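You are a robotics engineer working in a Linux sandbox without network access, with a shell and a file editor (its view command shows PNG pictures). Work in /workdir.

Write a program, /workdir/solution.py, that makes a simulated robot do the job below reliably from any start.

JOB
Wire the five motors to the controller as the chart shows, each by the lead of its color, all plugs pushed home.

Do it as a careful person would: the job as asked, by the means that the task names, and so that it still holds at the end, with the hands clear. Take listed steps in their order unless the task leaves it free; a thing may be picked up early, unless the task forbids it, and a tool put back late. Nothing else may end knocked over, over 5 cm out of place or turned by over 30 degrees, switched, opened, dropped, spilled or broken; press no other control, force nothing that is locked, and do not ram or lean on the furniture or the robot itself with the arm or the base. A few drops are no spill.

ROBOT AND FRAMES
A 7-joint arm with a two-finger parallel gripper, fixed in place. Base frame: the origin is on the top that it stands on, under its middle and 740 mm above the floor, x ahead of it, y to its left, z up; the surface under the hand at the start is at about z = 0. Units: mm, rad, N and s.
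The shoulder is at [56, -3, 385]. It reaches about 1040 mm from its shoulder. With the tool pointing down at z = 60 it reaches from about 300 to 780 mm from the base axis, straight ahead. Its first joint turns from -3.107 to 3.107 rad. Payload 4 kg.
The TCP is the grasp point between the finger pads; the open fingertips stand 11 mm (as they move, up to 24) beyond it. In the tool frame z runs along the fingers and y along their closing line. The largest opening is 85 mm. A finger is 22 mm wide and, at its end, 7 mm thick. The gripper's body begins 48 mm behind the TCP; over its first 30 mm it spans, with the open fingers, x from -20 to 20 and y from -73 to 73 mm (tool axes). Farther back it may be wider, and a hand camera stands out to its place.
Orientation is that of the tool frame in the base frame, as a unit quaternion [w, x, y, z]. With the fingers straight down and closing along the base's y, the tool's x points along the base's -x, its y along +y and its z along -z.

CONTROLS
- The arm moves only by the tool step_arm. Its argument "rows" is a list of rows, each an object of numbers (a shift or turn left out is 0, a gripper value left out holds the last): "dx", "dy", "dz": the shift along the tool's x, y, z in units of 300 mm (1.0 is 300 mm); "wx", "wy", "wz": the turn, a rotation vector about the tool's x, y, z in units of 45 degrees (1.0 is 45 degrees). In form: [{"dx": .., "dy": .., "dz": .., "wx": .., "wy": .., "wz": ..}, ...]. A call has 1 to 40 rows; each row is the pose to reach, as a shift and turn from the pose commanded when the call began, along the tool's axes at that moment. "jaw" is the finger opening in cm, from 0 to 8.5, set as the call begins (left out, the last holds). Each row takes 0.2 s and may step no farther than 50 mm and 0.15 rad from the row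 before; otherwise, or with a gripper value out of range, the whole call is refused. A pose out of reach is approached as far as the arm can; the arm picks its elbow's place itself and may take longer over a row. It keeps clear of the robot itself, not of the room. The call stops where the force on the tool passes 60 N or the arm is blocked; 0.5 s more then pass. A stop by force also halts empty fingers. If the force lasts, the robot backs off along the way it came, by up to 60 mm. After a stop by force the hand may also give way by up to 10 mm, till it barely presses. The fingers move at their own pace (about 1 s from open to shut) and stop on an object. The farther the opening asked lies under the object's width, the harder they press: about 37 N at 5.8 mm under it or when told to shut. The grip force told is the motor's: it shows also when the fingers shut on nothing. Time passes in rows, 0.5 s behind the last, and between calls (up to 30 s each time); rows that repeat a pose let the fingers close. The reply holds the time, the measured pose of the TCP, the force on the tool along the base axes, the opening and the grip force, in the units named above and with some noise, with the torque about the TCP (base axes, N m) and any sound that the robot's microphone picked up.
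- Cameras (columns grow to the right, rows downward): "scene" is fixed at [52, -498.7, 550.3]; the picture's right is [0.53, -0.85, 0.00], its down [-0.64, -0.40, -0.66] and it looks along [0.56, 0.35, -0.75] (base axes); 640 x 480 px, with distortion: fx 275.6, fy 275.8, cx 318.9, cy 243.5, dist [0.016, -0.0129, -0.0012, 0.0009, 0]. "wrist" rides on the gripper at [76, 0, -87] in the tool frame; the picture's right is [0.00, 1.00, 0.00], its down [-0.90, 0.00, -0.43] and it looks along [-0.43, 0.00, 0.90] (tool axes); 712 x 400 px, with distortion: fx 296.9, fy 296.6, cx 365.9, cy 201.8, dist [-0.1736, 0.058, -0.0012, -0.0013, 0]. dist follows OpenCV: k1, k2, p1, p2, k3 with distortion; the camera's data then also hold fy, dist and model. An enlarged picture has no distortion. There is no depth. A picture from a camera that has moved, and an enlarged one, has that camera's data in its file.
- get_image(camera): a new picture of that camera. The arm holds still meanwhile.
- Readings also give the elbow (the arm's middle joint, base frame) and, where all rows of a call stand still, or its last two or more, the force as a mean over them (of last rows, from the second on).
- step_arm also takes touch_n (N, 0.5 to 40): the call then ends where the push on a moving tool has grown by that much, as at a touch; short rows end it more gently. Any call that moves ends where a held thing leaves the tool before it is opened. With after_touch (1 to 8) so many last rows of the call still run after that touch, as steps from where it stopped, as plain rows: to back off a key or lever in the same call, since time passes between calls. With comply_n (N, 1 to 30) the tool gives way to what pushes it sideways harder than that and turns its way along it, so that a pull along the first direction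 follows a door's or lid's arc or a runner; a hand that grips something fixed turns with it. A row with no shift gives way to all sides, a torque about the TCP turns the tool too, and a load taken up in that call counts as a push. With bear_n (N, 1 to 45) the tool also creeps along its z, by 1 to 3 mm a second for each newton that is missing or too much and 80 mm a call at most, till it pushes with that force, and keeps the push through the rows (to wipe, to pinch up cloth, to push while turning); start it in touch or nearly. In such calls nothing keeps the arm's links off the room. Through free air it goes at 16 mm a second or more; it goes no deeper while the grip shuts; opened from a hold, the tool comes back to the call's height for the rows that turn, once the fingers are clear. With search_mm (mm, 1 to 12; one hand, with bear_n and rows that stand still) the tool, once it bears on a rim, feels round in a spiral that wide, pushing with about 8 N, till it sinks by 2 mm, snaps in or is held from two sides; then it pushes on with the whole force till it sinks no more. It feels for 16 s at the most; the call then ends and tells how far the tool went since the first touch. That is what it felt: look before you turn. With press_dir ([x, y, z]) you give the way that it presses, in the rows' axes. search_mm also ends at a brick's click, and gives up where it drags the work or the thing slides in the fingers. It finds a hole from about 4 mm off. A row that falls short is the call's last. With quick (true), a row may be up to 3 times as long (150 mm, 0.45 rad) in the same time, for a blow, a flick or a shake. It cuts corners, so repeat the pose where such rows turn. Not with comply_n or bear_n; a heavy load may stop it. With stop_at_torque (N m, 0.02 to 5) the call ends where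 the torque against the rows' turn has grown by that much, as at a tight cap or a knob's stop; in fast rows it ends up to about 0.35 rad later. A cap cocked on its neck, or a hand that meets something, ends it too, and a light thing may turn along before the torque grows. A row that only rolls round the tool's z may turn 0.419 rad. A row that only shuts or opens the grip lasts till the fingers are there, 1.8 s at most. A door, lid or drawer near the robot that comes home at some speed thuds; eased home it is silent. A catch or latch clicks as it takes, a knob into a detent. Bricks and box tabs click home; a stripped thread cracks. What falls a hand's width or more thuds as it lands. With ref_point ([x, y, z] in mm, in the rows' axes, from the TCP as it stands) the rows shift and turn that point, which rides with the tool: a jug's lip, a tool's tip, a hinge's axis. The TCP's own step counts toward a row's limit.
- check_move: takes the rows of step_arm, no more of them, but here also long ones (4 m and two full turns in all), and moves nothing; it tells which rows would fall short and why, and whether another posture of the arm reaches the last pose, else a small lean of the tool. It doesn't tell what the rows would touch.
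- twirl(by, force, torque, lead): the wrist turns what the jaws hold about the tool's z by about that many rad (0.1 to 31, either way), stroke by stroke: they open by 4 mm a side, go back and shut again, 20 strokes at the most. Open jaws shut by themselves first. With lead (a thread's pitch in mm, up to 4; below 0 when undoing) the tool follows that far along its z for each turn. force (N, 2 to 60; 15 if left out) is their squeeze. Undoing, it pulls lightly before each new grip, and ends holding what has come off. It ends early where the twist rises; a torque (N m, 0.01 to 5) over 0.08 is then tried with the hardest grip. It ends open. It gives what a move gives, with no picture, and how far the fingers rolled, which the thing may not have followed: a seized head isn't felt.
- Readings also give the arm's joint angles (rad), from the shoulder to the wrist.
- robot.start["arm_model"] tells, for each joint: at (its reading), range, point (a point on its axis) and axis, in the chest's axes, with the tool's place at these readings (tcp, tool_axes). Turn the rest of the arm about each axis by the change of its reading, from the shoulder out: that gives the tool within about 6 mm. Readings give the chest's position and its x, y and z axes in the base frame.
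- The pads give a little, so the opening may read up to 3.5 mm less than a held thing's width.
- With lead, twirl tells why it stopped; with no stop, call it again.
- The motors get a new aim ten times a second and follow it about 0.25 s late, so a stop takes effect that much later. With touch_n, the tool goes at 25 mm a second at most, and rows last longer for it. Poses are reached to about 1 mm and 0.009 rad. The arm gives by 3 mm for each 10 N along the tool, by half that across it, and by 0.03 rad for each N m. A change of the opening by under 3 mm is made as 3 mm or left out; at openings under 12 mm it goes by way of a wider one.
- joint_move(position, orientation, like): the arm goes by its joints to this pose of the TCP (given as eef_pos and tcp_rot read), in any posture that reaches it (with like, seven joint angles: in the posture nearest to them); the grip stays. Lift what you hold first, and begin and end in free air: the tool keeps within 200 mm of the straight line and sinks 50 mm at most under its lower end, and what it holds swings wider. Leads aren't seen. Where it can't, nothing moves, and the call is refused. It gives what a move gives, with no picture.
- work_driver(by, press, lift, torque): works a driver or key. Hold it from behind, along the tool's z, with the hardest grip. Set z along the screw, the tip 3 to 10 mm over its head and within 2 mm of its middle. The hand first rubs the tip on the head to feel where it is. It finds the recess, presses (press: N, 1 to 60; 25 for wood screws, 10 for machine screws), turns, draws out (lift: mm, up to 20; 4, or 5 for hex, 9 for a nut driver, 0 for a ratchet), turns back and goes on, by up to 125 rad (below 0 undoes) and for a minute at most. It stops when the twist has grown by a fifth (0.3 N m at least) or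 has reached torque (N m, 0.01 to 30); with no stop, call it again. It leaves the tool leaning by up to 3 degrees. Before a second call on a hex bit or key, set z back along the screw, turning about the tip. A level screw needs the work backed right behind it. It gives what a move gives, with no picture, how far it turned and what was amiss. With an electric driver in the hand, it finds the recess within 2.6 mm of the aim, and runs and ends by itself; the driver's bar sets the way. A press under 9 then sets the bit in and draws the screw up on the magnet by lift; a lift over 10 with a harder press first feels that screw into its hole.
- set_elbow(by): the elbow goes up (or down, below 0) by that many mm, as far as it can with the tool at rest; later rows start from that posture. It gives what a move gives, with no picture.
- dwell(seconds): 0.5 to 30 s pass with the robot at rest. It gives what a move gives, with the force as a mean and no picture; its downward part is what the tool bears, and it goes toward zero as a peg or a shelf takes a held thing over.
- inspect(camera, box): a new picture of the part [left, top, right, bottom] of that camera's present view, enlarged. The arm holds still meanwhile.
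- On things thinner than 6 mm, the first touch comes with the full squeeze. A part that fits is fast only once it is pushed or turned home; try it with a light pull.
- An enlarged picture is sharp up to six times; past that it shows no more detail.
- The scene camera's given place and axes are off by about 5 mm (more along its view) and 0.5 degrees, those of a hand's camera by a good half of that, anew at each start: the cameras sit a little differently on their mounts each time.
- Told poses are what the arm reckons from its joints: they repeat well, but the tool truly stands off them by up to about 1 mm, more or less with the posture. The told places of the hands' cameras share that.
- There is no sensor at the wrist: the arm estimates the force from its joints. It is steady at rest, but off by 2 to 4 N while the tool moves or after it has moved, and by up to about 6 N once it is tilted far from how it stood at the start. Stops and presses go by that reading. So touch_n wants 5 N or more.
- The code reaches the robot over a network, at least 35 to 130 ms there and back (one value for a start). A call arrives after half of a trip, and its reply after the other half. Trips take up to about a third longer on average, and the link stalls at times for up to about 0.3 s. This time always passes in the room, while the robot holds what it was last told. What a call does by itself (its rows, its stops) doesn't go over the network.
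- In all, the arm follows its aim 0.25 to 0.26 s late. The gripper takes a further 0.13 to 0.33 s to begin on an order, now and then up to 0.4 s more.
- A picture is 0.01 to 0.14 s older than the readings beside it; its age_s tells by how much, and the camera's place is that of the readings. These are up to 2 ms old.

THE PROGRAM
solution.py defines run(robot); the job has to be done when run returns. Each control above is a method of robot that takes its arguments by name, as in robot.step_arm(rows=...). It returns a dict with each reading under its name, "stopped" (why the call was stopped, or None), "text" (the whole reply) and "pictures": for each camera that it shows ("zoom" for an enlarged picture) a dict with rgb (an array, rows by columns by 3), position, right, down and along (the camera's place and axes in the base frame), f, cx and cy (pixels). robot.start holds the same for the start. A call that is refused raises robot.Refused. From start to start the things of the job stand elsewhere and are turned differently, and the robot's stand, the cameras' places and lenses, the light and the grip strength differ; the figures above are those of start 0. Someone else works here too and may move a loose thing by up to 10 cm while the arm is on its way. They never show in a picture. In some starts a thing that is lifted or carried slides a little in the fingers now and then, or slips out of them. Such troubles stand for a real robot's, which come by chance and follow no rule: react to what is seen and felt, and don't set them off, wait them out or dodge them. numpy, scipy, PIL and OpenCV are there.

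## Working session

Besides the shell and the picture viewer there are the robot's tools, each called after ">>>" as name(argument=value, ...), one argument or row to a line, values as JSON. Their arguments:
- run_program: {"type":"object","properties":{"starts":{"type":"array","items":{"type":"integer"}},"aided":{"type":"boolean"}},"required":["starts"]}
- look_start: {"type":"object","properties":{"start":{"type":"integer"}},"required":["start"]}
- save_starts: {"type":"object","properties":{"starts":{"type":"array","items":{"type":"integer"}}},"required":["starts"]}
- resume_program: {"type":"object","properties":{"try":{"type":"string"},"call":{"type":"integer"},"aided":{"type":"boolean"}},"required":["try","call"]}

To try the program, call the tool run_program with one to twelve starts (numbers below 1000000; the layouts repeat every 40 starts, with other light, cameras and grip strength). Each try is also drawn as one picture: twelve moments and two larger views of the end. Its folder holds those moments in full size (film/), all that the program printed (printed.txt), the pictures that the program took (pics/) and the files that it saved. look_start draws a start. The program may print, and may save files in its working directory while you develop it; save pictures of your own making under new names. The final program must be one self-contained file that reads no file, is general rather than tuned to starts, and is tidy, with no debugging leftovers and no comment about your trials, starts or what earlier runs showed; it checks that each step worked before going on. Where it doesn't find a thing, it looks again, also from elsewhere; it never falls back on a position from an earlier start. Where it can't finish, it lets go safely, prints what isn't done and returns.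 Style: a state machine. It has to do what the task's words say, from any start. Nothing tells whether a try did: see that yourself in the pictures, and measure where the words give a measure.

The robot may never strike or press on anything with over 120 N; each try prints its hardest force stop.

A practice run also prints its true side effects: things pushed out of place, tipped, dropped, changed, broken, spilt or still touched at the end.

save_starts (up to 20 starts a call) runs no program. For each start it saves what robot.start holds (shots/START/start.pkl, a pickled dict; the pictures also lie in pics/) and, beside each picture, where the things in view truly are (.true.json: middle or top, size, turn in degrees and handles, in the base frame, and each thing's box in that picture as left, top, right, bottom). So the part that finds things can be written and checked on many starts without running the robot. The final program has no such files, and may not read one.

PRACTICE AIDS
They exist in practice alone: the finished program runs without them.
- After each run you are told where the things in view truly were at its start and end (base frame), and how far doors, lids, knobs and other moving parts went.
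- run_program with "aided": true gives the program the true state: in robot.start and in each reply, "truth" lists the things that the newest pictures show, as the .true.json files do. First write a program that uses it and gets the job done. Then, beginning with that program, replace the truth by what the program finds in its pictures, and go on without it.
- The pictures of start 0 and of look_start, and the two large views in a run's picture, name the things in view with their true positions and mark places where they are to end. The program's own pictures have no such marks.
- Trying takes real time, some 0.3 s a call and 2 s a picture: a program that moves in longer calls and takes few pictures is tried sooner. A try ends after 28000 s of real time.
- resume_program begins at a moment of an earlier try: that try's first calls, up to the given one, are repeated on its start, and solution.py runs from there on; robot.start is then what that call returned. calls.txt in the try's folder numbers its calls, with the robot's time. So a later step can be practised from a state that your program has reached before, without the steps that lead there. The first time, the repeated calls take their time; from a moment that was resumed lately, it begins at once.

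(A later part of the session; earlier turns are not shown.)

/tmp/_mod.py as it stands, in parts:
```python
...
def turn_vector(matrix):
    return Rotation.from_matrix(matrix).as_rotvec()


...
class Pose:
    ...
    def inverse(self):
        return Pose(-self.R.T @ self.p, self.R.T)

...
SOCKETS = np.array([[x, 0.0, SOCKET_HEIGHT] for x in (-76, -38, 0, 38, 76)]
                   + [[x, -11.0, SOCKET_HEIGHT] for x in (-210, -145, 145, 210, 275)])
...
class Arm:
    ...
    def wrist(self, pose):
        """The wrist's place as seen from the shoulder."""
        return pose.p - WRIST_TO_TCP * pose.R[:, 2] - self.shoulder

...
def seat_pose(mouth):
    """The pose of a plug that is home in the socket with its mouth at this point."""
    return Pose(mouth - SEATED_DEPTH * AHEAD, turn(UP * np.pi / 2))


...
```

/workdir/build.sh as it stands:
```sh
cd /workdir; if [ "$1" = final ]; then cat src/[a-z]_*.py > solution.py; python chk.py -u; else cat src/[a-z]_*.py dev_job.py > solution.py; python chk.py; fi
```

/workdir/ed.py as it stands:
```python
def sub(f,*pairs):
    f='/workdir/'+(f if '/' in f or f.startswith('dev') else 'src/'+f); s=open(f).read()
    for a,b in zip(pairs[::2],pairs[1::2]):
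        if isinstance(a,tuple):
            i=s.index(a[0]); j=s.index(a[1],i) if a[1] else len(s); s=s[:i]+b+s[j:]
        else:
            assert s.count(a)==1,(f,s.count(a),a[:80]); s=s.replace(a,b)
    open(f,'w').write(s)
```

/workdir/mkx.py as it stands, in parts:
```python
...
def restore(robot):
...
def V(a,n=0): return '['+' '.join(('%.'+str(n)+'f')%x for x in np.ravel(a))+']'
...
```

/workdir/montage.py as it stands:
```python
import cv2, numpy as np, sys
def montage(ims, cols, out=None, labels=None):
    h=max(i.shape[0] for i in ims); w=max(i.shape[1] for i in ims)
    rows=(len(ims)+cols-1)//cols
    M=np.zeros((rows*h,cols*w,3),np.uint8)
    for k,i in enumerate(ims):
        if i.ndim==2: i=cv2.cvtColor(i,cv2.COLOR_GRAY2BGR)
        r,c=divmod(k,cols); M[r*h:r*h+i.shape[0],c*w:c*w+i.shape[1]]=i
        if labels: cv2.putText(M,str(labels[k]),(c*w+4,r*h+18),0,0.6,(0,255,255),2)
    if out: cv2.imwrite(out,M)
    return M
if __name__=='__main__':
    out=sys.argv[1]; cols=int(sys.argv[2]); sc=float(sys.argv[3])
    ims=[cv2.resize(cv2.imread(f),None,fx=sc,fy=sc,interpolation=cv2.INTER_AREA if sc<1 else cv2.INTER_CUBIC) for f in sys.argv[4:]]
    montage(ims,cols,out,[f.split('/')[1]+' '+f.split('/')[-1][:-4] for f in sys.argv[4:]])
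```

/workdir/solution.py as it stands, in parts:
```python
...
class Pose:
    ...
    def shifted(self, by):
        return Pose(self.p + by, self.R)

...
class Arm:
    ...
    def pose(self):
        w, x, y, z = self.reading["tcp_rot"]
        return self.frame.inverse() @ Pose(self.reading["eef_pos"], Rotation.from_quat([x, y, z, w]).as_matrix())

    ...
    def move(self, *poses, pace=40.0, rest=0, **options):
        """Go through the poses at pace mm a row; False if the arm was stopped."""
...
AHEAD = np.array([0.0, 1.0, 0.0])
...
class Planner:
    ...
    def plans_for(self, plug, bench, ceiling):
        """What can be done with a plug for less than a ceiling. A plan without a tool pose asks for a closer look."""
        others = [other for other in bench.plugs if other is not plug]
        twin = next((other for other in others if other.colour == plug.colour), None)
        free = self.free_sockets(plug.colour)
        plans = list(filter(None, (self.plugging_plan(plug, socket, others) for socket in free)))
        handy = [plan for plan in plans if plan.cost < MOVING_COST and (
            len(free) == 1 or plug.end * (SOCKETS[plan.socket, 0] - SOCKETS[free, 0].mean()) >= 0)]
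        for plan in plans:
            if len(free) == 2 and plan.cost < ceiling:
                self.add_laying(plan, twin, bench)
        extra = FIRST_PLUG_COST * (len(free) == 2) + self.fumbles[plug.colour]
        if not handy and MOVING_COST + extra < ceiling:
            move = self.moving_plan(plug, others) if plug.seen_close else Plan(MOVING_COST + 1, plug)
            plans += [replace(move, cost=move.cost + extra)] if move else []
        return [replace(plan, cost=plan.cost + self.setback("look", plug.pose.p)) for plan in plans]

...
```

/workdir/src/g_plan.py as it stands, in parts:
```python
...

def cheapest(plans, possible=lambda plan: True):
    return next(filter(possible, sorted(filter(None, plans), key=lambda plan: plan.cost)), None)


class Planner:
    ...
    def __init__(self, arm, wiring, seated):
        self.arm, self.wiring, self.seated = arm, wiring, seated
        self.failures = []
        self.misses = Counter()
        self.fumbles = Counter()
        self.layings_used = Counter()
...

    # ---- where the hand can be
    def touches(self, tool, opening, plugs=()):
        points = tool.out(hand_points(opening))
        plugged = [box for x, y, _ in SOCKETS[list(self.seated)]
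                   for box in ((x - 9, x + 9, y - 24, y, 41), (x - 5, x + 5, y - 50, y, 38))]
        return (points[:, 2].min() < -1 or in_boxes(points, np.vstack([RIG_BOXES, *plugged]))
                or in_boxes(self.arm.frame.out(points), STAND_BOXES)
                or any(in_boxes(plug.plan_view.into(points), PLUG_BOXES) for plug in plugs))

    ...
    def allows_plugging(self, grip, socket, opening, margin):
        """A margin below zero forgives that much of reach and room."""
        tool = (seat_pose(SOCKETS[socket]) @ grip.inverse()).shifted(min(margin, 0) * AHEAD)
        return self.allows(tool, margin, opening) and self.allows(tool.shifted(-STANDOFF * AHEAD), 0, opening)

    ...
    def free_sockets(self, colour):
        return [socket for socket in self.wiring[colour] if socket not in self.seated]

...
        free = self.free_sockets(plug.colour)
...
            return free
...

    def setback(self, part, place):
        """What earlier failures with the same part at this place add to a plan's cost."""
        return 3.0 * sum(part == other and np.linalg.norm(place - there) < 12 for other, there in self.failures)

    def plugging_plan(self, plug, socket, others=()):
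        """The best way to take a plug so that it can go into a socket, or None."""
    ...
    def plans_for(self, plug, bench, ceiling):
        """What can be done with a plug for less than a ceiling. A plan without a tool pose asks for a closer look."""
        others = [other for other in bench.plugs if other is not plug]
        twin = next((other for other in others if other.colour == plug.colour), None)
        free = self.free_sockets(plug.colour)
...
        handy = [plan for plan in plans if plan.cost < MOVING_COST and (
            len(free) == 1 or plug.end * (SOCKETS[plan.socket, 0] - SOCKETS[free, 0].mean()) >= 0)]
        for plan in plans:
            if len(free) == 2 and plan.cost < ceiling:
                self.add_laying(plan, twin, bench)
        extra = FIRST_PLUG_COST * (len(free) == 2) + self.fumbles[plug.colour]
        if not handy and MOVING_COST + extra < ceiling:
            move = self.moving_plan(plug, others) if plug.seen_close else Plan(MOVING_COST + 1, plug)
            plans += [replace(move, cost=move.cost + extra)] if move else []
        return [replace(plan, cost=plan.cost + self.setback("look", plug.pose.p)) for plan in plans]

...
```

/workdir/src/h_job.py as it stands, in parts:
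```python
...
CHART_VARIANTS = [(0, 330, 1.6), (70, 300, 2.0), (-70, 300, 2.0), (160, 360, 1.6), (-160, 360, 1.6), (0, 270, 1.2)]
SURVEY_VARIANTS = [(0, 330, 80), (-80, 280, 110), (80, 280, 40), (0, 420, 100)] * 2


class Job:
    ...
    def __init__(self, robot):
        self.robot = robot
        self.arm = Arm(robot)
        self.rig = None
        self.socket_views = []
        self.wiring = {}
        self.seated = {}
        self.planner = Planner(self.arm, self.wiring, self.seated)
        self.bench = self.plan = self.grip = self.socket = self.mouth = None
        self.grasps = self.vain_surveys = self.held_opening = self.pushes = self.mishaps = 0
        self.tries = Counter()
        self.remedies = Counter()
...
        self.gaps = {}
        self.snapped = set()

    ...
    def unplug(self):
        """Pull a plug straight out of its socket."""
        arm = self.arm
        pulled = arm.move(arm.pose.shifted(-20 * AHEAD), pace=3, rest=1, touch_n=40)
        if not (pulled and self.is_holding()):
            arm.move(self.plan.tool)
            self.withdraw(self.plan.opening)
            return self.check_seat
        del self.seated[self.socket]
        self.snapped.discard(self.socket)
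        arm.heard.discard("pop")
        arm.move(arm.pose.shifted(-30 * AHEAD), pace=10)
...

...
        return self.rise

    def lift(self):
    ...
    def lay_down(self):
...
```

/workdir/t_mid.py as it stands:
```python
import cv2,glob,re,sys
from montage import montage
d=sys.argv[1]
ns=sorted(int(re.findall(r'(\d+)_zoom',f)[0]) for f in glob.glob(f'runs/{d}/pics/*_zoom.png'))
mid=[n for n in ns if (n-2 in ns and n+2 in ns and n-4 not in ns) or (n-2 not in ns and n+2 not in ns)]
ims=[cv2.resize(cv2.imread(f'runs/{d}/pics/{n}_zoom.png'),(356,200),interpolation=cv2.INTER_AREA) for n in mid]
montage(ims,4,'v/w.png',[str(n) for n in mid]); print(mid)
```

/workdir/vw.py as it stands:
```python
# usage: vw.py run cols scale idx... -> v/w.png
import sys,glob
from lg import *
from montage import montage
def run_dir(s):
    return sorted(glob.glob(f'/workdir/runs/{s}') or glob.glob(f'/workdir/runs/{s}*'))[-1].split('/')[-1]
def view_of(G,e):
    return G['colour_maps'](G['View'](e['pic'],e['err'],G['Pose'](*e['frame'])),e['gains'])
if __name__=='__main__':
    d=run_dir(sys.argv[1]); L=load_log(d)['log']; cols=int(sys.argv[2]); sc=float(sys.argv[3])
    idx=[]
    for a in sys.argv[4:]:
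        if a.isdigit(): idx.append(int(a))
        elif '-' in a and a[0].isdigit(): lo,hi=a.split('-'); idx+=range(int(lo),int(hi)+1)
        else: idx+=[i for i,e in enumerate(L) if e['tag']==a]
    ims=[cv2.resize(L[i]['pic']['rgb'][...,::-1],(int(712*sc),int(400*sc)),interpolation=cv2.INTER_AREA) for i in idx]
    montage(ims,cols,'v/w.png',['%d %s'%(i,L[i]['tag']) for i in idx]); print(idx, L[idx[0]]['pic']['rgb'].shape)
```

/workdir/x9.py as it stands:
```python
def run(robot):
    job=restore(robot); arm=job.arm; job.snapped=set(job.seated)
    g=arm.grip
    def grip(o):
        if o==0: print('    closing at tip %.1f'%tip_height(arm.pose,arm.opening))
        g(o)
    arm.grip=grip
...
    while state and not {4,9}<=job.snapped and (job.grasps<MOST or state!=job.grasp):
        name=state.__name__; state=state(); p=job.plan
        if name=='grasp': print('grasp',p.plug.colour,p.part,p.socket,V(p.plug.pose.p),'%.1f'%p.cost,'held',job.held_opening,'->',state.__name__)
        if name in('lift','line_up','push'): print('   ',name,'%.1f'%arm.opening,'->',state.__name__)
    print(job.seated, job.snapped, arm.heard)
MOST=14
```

```bash
cd /workdir && md5sum solution.py && cp /tmp/h055.py src/h_job.py && python - <<'EOF'
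from ed import sub
s=open('src/g_plan.py').read()
a=s.index('\n    def beside_kink('); b=s.index('\n\ndef cheapest(')
open('src/g_plan.py','w').write((s[:a]+s[b:]).replace('    askew: bool = False\n',''))
sub('h_job.py','(0, 420, 100)]\n','(0, 420, 100)] * 2\n',
'''        self.remedies = Counter()
''','''        self.remedies = Counter()
        self.unpluggings = Counter()
''',
'''        arm.move(arm.pose.shifted(-30 * AHEAD), pace=10)
        return self.carry
''','''        arm.move(arm.pose.shifted(-30 * AHEAD), pace=10)
        self.unpluggings[self.socket] += self.plan.last_resort
        return self.swap_ends if self.plan.last_resort and self.unpluggings[self.socket] % 2 == 0 else self.carry

    def swap_ends(self):
        """Set the plug aside for the lead's other socket; an end that is kinked may do better in this one."""
        self.lay_down()
        self.planner.swaps[self.plan.plug.colour] = self.socket, (self.arm.pose @ self.grip).p
        return self.rise
''')
sub('g_plan.py','''        self.layings_used = Counter()
''','''        self.layings_used = Counter()
        self.swaps = {}
''',
'''    def setback(self, part, place):''',
'''    def sockets_for(self, plug):
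        """The free sockets that a plug may go into: when a lead's ends are swapped, not the one that it came from."""
        free = self.free_sockets(plug.colour)
        if len(free) < 2 or plug.colour not in self.swaps:
            return free
        freed, place = self.swaps[plug.colour]
        set_aside = np.linalg.norm((plug.pose.p - place)[:2]) < 35
        return [socket for socket in free if (socket == freed) != set_aside]

    def setback(self, part, place):''',
'''(self.plugging_plan(plug, socket, others) for socket in free)))''',
'''(self.plugging_plan(plug, socket, others) for socket in self.sockets_for(plug))))''')
EOF
diff old/src_055/g_plan.py src/g_plan.py; sed -i "s/^    state=job.survey$/    state=job.survey; job.unpluggings[4]=1/; s/while state and 9 not in job.seated/while state and not {4,9}<=job.snapped/; s/^MOST=22/MOST=14/" x9.py && python mkx.py 059_start157 179 x9.py && python -c "import ast;ast.parse(open('solution.py').read())"
```

```text
50ae309208a66ba0beaa4346eccd6411  solution.py
81a82,83
> # A rolled hand's pads meet too high for a cord on the bench, so there it turns askew and leans farther instead.
> HAULING_GRIPS = grid([0, np.pi], [0, -0.25, 0.25, -0.5, 0.5, -0.75, -0.95], [0, -0.35, 0.35])
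133a136
>         self.swaps = {}
205a209,217
>     def sockets_for(self, plug):
>         """The free sockets that a plug may go into: when a lead's ends are swapped, not the one that it came from."""
>         free = self.free_sockets(plug.colour)
>         if len(free) < 2 or plug.colour not in self.swaps:
>             return free
>         freed, place = self.swaps[plug.colour]
>         set_aside = np.linalg.norm((plug.pose.p - place)[:2]) < 35
>         return [socket for socket in free if (socket == freed) != set_aside]
> 
263,266c275,279
<             for flip, lean, roll in MOVING_GRIPS:
<                 tool = grasp_pose(place, hand_axes(flip, lean, roll), OPENINGS["bow"], 11.0, 9)
<                 cost = base + abs(lean) + 12 * abs(roll)
<                 plans.append(Plan(cost, Plug(colour, place, seen_close=True), "bow", tool, place))
---
>             for flip, lean, skew in HAULING_GRIPS:
>                 frame = place.turned(UP * skew, place.p)
>                 tool = grasp_pose(frame, hand_axes(flip, lean), OPENINGS["bow"], 11.0, 9)
>                 cost = base + abs(lean) + 3 * abs(skew)
>                 plans.append(Plan(cost, Plug(colour, frame, seen_close=True), "bow", tool, frame))
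354c367
<         plans = list(filter(None, (self.plugging_plan(plug, socket, others) for socket in free)))
---
>         plans = list(filter(None, (self.plugging_plan(plug, socket, others) for socket in self.sockets_for(plug))))
```

>>> resume_program(
  try="059_start157",
  call=644,
)

```text
start 157: the program ran to its end; ended at 2135 s after 452 calls; force stops 0; side effects: none; picture: runs/065_start157/film.png
truly, at the start (base frame, mm): red motor lead middle [711.0, -288.0, 3.0]; red plug middle [703.0, -195.0, 6.0], turned -14.0 degrees; red plug middle [762.0, -209.0, 6.0], turned -14.0 degrees; green motor lead middle [489.0, -278.0, 3.0]; green plug middle [417.0, -218.0, 6.0], turned 32.0 degrees; green plug middle [468.0, -186.0, 6.0], turned 32.0 degrees; blue motor lead middle [924.0, -194.0, 3.0]; blue plug middle [893.0, -106.0, 6.0], turned 1.0 degrees; blue plug middle [953.0, -105.0, 6.0], turned 1.0 degrees; yellow motor lead middle [289.0, -194.0, 3.0]; yellow plug middle [213.0, -139.0, 6.0], turned 35.0 degrees; yellow plug middle [261.0, -104.0, 6.0], turned 35.0 degrees; orange motor lead middle [649.0, -207.0, 4.0]; orange plug middle [657.0, -109.0, 6.0], turned -20.0 degrees; orange plug middle [713.0, -130.0, 6.0], turned -20.0 degrees; wiring chart middle [606.0, 176.0, 133.0], turned -1.0 degrees
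truly, at the end (base frame, mm): red motor lead middle [429.0, -190.0, 17.0]; red plug middle [360.0, -109.0, 34.0], turned 1.0 degrees; red plug middle [494.0, -98.0, 34.0], turned 0.0 degrees; green motor lead middle [481.0, -190.0, 15.0]; green plug middle [425.0, -109.0, 34.0], turned 0.0 degrees; green plug middle [532.0, -98.0, 34.0], turned 0.0 degrees; blue motor lead middle [639.0, -191.0, 18.0]; blue plug middle [570.0, -98.0, 34.0], turned 1.0 degrees; blue plug middle [715.0, -109.0, 34.0], turned 0.0 degrees; yellow motor lead middle [289.0, -194.0, 3.0]; yellow plug middle [213.0, -139.0, 6.0], turned 35.0 degrees; yellow plug middle [261.0, -104.0, 6.0], turned 35.0 degrees; orange motor lead middle [621.0, -192.0, 26.0]; orange plug middle [680.0, -186.0, 6.0], turned 157.0 degrees; orange plug middle [646.0, -98.0, 34.0], turned 179.0 degrees; wiring chart middle [606.0, 176.0, 133.0], turned -1.0 degrees
    closing at tip 3.7
grasp orange boot 9 [181 -94 6] 2.1 held 0.0 -> rise
    closing at tip 3.8
grasp orange boot 9 [176 -87 6] 5.2 held 0.0 -> rise
    closing at tip 3.6
grasp orange boot 9 [169 -81 6] 5.1 held 0.0 -> rise
    closing at tip 3.6
grasp orange boot 9 [163 -76 6] 5.2 held 0.0 -> rise
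    closing at tip 26.4
grasp orange body 4 [76 -11 34] 8.5 held 18.0 -> unplug
    closing at tip -0.0
grasp orange boot None [77 -73 10] 20.5 held 6.8 -> lift
    lift 6.8 -> lay_down
    closing at tip -0.4
grasp orange boot None [37 -101 11] 21.5 held 7.1 -> lift
    lift 7.1 -> lay_down
    closing at tip -0.3
grasp orange body 4 [-123 -163 7] 15.9 held 18.0 -> lift
    lift 18.0 -> carry
    line_up 18.0 -> push
    push 26.7 -> survey
    closing at tip 23.3
grasp orange cord None [164 -106 11] 7.7 held 2.5 -> lift
    lift 2.5 -> lay_down
    closing at tip 26.8
grasp orange body 4 [76 -11 34] 8.5 held 18.0 -> unplug
    line_up 18.0 -> push
    push 26.7 -> survey
    closing at tip -0.4
grasp orange boot 9 [234 -94 7] 2.5 held 7.1 -> lift
    lift 7.1 -> lay_down
    closing at tip -0.2
grasp orange boot 9 [107 -85 7] 2.5 held 7.8 -> lift
    lift 7.8 -> lay_down
    closing at tip -0.3
grasp orange boot 9 [107 -71 8] 3.6 held 7.8 -> lift
    lift 7.8 -> lay_down
    closing at tip 1.4
grasp orange boot 9 [110 -117 6] 6.2 held 7.8 -> lift
    lift 7.8 -> lay_down
{6: 'green', 1: 'green', 5: 'red', 0: 'red', 2: 'blue', 7: 'blue', 4: 'orange'} {0, 1, 2, 4, 5, 6, 7} {'snap'}
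```

```bash
cd /workdir && cp old/solution_final_055.py solution.py
```

```text
(no output)
```

```bash
cd /workdir && md5sum solution.py && python t_mid.py 065_start157
```

```text
50ae309208a66ba0beaa4346eccd6411  solution.py
[702, 715, 739, 764, 789, 813, 825, 860, 891, 928, 937, 943, 960, 990, 1000, 1012, 1026, 1044, 1054, 1073, 1083, 1103, 1113, 1132, 1142, 1162]
```

View /workdir/v/w.png

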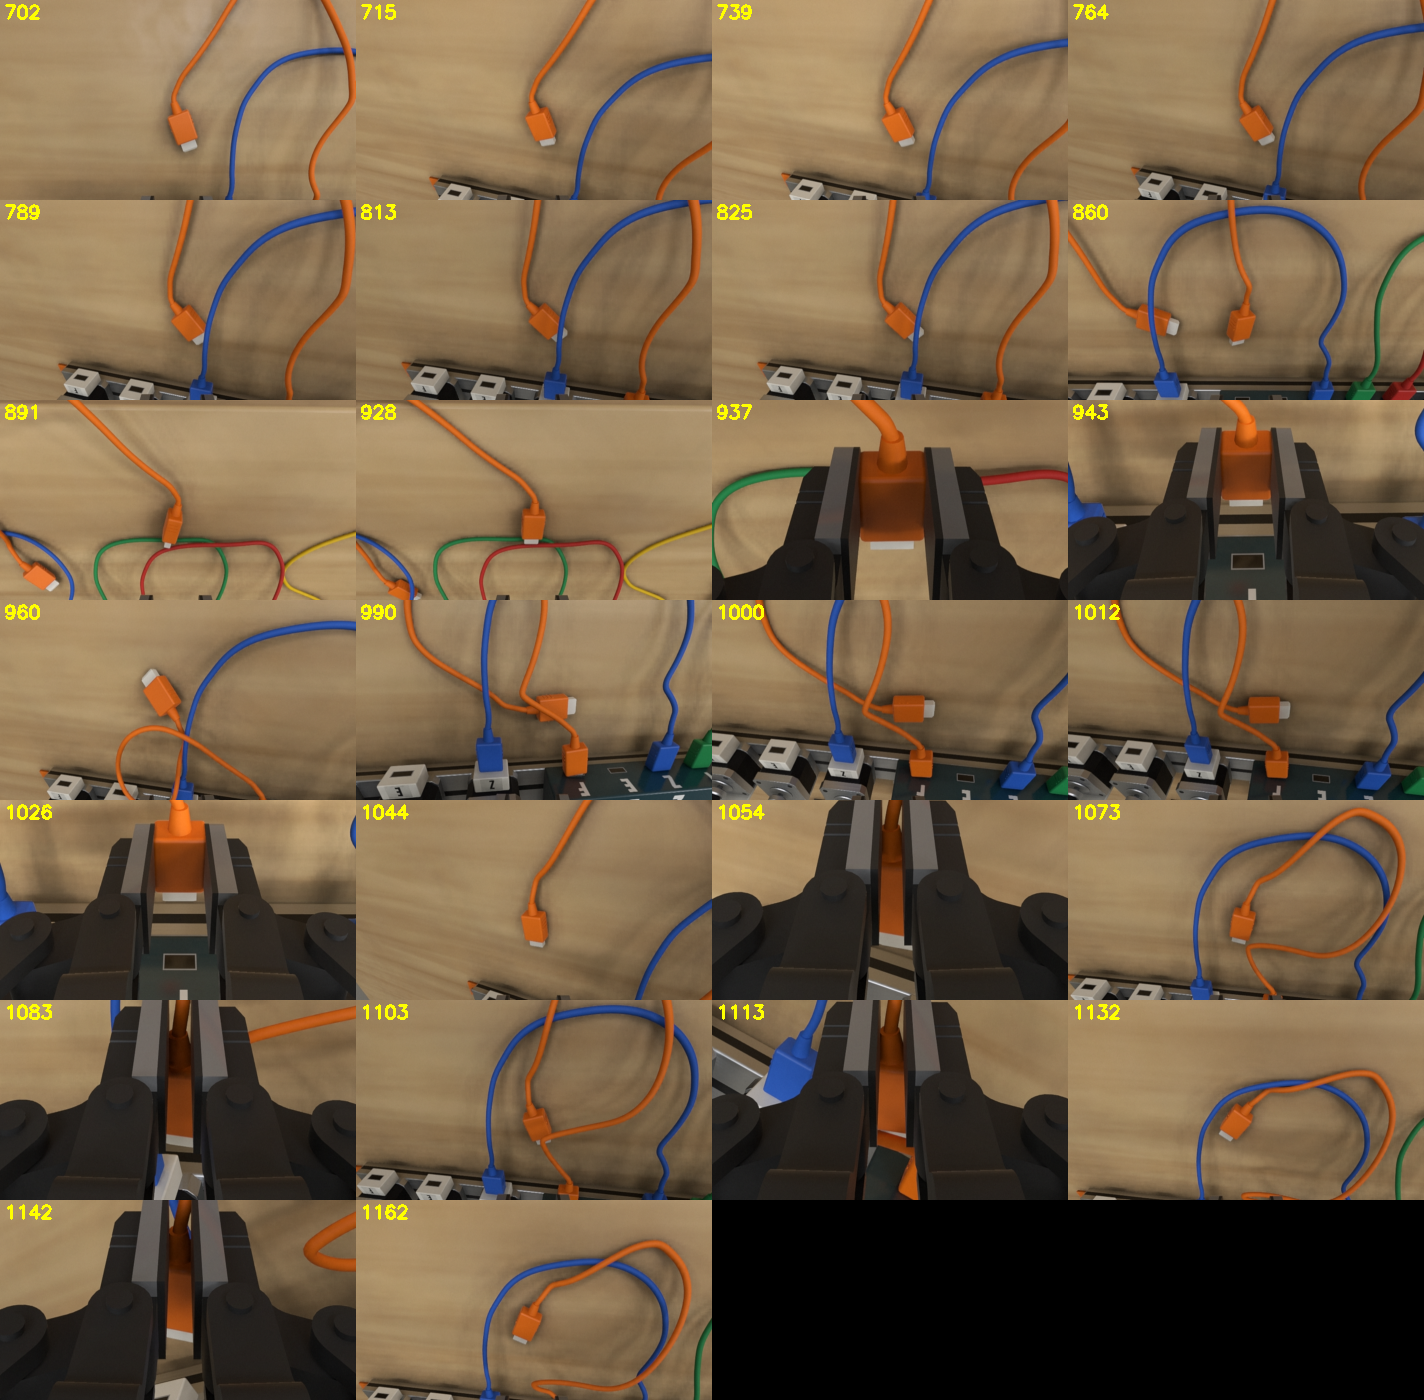

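```bash
cd /workdir && cat runs/0[3-5]*/printed.txt | grep -oE "[a-z][0-9]b\^?(!lif|!lin|!car|!|v|~)? " | sed -E 's/^[a-z][0-9]//; s/\^//' | sort | uniq -c; grep -n inspect runs/065_start157/calls.txt | sed -n '/^9[6-9][0-9]/p;/^10[0-2]/p' | tr '\n' ';'; cat > x10.py <<'EOF'
def run(robot):
    global boot_held_plug
    job=restore(robot); arm=job.arm; job.snapped=set(job.seated)
    f=boot_held_plug
    def bhp(view,colour,guess,tool):
        r=f(view,colour,guess,tool)
        if r is None: print('    boot None'); return r
        grip=arm.pose.inverse()@r; t=seat_pose(SOCKETS[9])@grip.inverse()
        print('    boot',V(np.degrees(turn_vector(guess.R.T@r.R))[:2],1),'reach %.0f'%np.linalg.norm(arm.wrist(t)),'touch',job.planner.touches(t.shifted(-3*AHEAD),14.0),'ok',job.planner.allows_plugging(grip,9,14.0,-3)); return r
    boot_held_plug=bhp
    state=job.survey
    while state and not {4,9}<=job.snapped and (job.grasps<4 or state!=job.grasp):
        name=state.__name__; state=state(); p=job.plan
        if name=='grasp': print('grasp',p.plug.colour,p.part,p.socket,V(p.plug.pose.p),'roll %.0f pitch %.0f'%(np.degrees(p.plug.roll),np.degrees(p.plug.pitch)),'%.1f'%p.cost,'held',job.held_opening,'->',state.__name__)
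        if name in('lift','line_up','push'): print('   ',name,'%.1f'%arm.opening,'->',state.__name__)
    print(job.seated, job.snapped, arm.heard)
EOF
python mkx.py 059_start157 179 x10.py
```

```text
    123 b 
     25 b! 
      1 b!car 
      4 b!lif 
      9 b!lin 
      2 b~ 
961:961 1879.1 s inspect;976:976 1904.3 s inspect;978:978 1906.6 s inspect;980:980 1908.7 s inspect;988:988 1923.8 s inspect;1005:1005 1960.0 s inspect;1007:1007 1962.3 s inspect;1009:1009 1964.4 s inspect;1017:1017 1980.8 s inspect;
```

>>> resume_program(
  try="065_start157",
  call=980,
)

```text
start 157: the program ran to its end; ended at 2193 s after 138 calls; force stops 0; side effects: none; picture: runs/066_start157/film.png
truly, at the start (base frame, mm): red motor lead middle [711.0, -288.0, 3.0]; red plug middle [703.0, -195.0, 6.0], turned -14.0 degrees; red plug middle [762.0, -209.0, 6.0], turned -14.0 degrees; green motor lead middle [489.0, -278.0, 3.0]; green plug middle [417.0, -218.0, 6.0], turned 32.0 degrees; green plug middle [468.0, -186.0, 6.0], turned 32.0 degrees; blue motor lead middle [924.0, -194.0, 3.0]; blue plug middle [893.0, -106.0, 6.0], turned 1.0 degrees; blue plug middle [953.0, -105.0, 6.0], turned 1.0 degrees; yellow motor lead middle [289.0, -194.0, 3.0]; yellow plug middle [213.0, -139.0, 6.0], turned 35.0 degrees; yellow plug middle [261.0, -104.0, 6.0], turned 35.0 degrees; orange motor lead middle [649.0, -207.0, 4.0]; orange plug middle [657.0, -109.0, 6.0], turned -20.0 degrees; orange plug middle [713.0, -130.0, 6.0], turned -20.0 degrees; wiring chart middle [606.0, 176.0, 133.0], turned -1.0 degrees
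truly, at the end (base frame, mm): red motor lead middle [429.0, -190.0, 17.0]; red plug middle [360.0, -109.0, 34.0], turned 1.0 degrees; red plug middle [494.0, -98.0, 34.0], turned 0.0 degrees; green motor lead middle [481.0, -190.0, 15.0]; green plug middle [425.0, -109.0, 34.0], turned 0.0 degrees; green plug middle [532.0, -98.0, 34.0], turned 0.0 degrees; blue motor lead middle [640.0, -191.0, 15.0]; blue plug middle [570.0, -98.0, 34.0], turned 1.0 degrees; blue plug middle [715.0, -109.0, 34.0], turned 0.0 degrees; yellow motor lead middle [289.0, -194.0, 3.0]; yellow plug middle [213.0, -139.0, 6.0], turned 35.0 degrees; yellow plug middle [261.0, -104.0, 6.0], turned 35.0 degrees; orange motor lead middle [723.0, -168.0, 28.0]; orange plug middle [672.0, -193.0, 13.0], turned -74.0 degrees; orange plug middle [662.0, -134.0, 7.0], turned 178.0 degrees; wiring chart middle [606.0, 176.0, 133.0], turned -1.0 degrees
grasp orange body None [-144 -162 7] roll -7 pitch 0 5.2 held 18.0 -> lift
    lift 18.0 -> lay_down
grasp orange boot None [107 -87 9] roll -17 pitch -1 6.5 held 6.8 -> lift
    lift 6.8 -> lay_down
grasp orange boot 9 [112 -136 16] roll 2 pitch 11 5.1 held 6.5 -> lift
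    boot None
    lift 6.5 -> lay_down
grasp orange body None [133 -169 7] roll 1 pitch -6 8.0 held 18.0 -> lift
    lift 18.0 -> lay_down
{6: 'green', 1: 'green', 5: 'red', 0: 'red', 2: 'blue', 7: 'blue', 4: 'orange'} {0, 1, 2, 4, 5, 6, 7} set()
```

```bash
cd /workdir && cp old/solution_final_055.py solution.py
```

```text
(no output)
```

```bash
cd /workdir && cp /tmp/h055.py src/h_job.py && python - <<'EOF'
from ed import sub
s=open('src/g_plan.py').read()
a=s.index('    def sockets_for('); b=s.index('    def setback(')
s=(s[:a]+s[b:]).replace('        self.swaps = {}\n','').replace('for socket in self.sockets_for(plug))))','for socket in free)))')
open('src/g_plan.py','w').write(s)
sub('h_job.py','(0, 420, 100)]\n','(0, 420, 100)] * 2\n')
EOF
sh build.sh final | grep -v "unused local"; diff old/solution_final_055.py solution.py; cp solution.py old/solution_final_067.py; rm -rf old/src_067; cp -r src old/src_067; md5sum solution.py
```

```text
unused {'SOCKET_HEIGHT'}
unused attrs {'Pose': [], 'View': [], 'Arm': [], 'Plug': [], 'Bench': [], 'Plan': [], 'Planner': [], 'Job': []}
long []
ok 1976 lines
1130a1131,1132
> # A rolled hand's pads meet too high for a cord on the bench, so there it turns askew and leans farther instead.
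> HAULING_GRIPS = grid([0, np.pi], [0, -0.25, 0.25, -0.5, 0.5, -0.75, -0.95], [0, -0.35, 0.35])
1312,1315c1314,1318
<             for flip, lean, roll in MOVING_GRIPS:
<                 tool = grasp_pose(place, hand_axes(flip, lean, roll), OPENINGS["bow"], 11.0, 9)
<                 cost = base + abs(lean) + 12 * abs(roll)
<                 plans.append(Plan(cost, Plug(colour, place, seen_close=True), "bow", tool, place))
---
>             for flip, lean, skew in HAULING_GRIPS:
>                 frame = place.turned(UP * skew, place.p)
>                 tool = grasp_pose(frame, hand_axes(flip, lean), OPENINGS["bow"], 11.0, 9)
>                 cost = base + abs(lean) + 3 * abs(skew)
>                 plans.append(Plan(cost, Plug(colour, frame, seen_close=True), "bow", tool, frame))
1507c1510
< SURVEY_VARIANTS = [(0, 330, 80), (-80, 280, 110), (80, 280, 40), (0, 420, 100)]
---
> SURVEY_VARIANTS = [(0, 330, 80), (-80, 280, 110), (80, 280, 40), (0, 420, 100)] * 2
fbecc19779195e22f502c00a1f573b1a  solution.py
```

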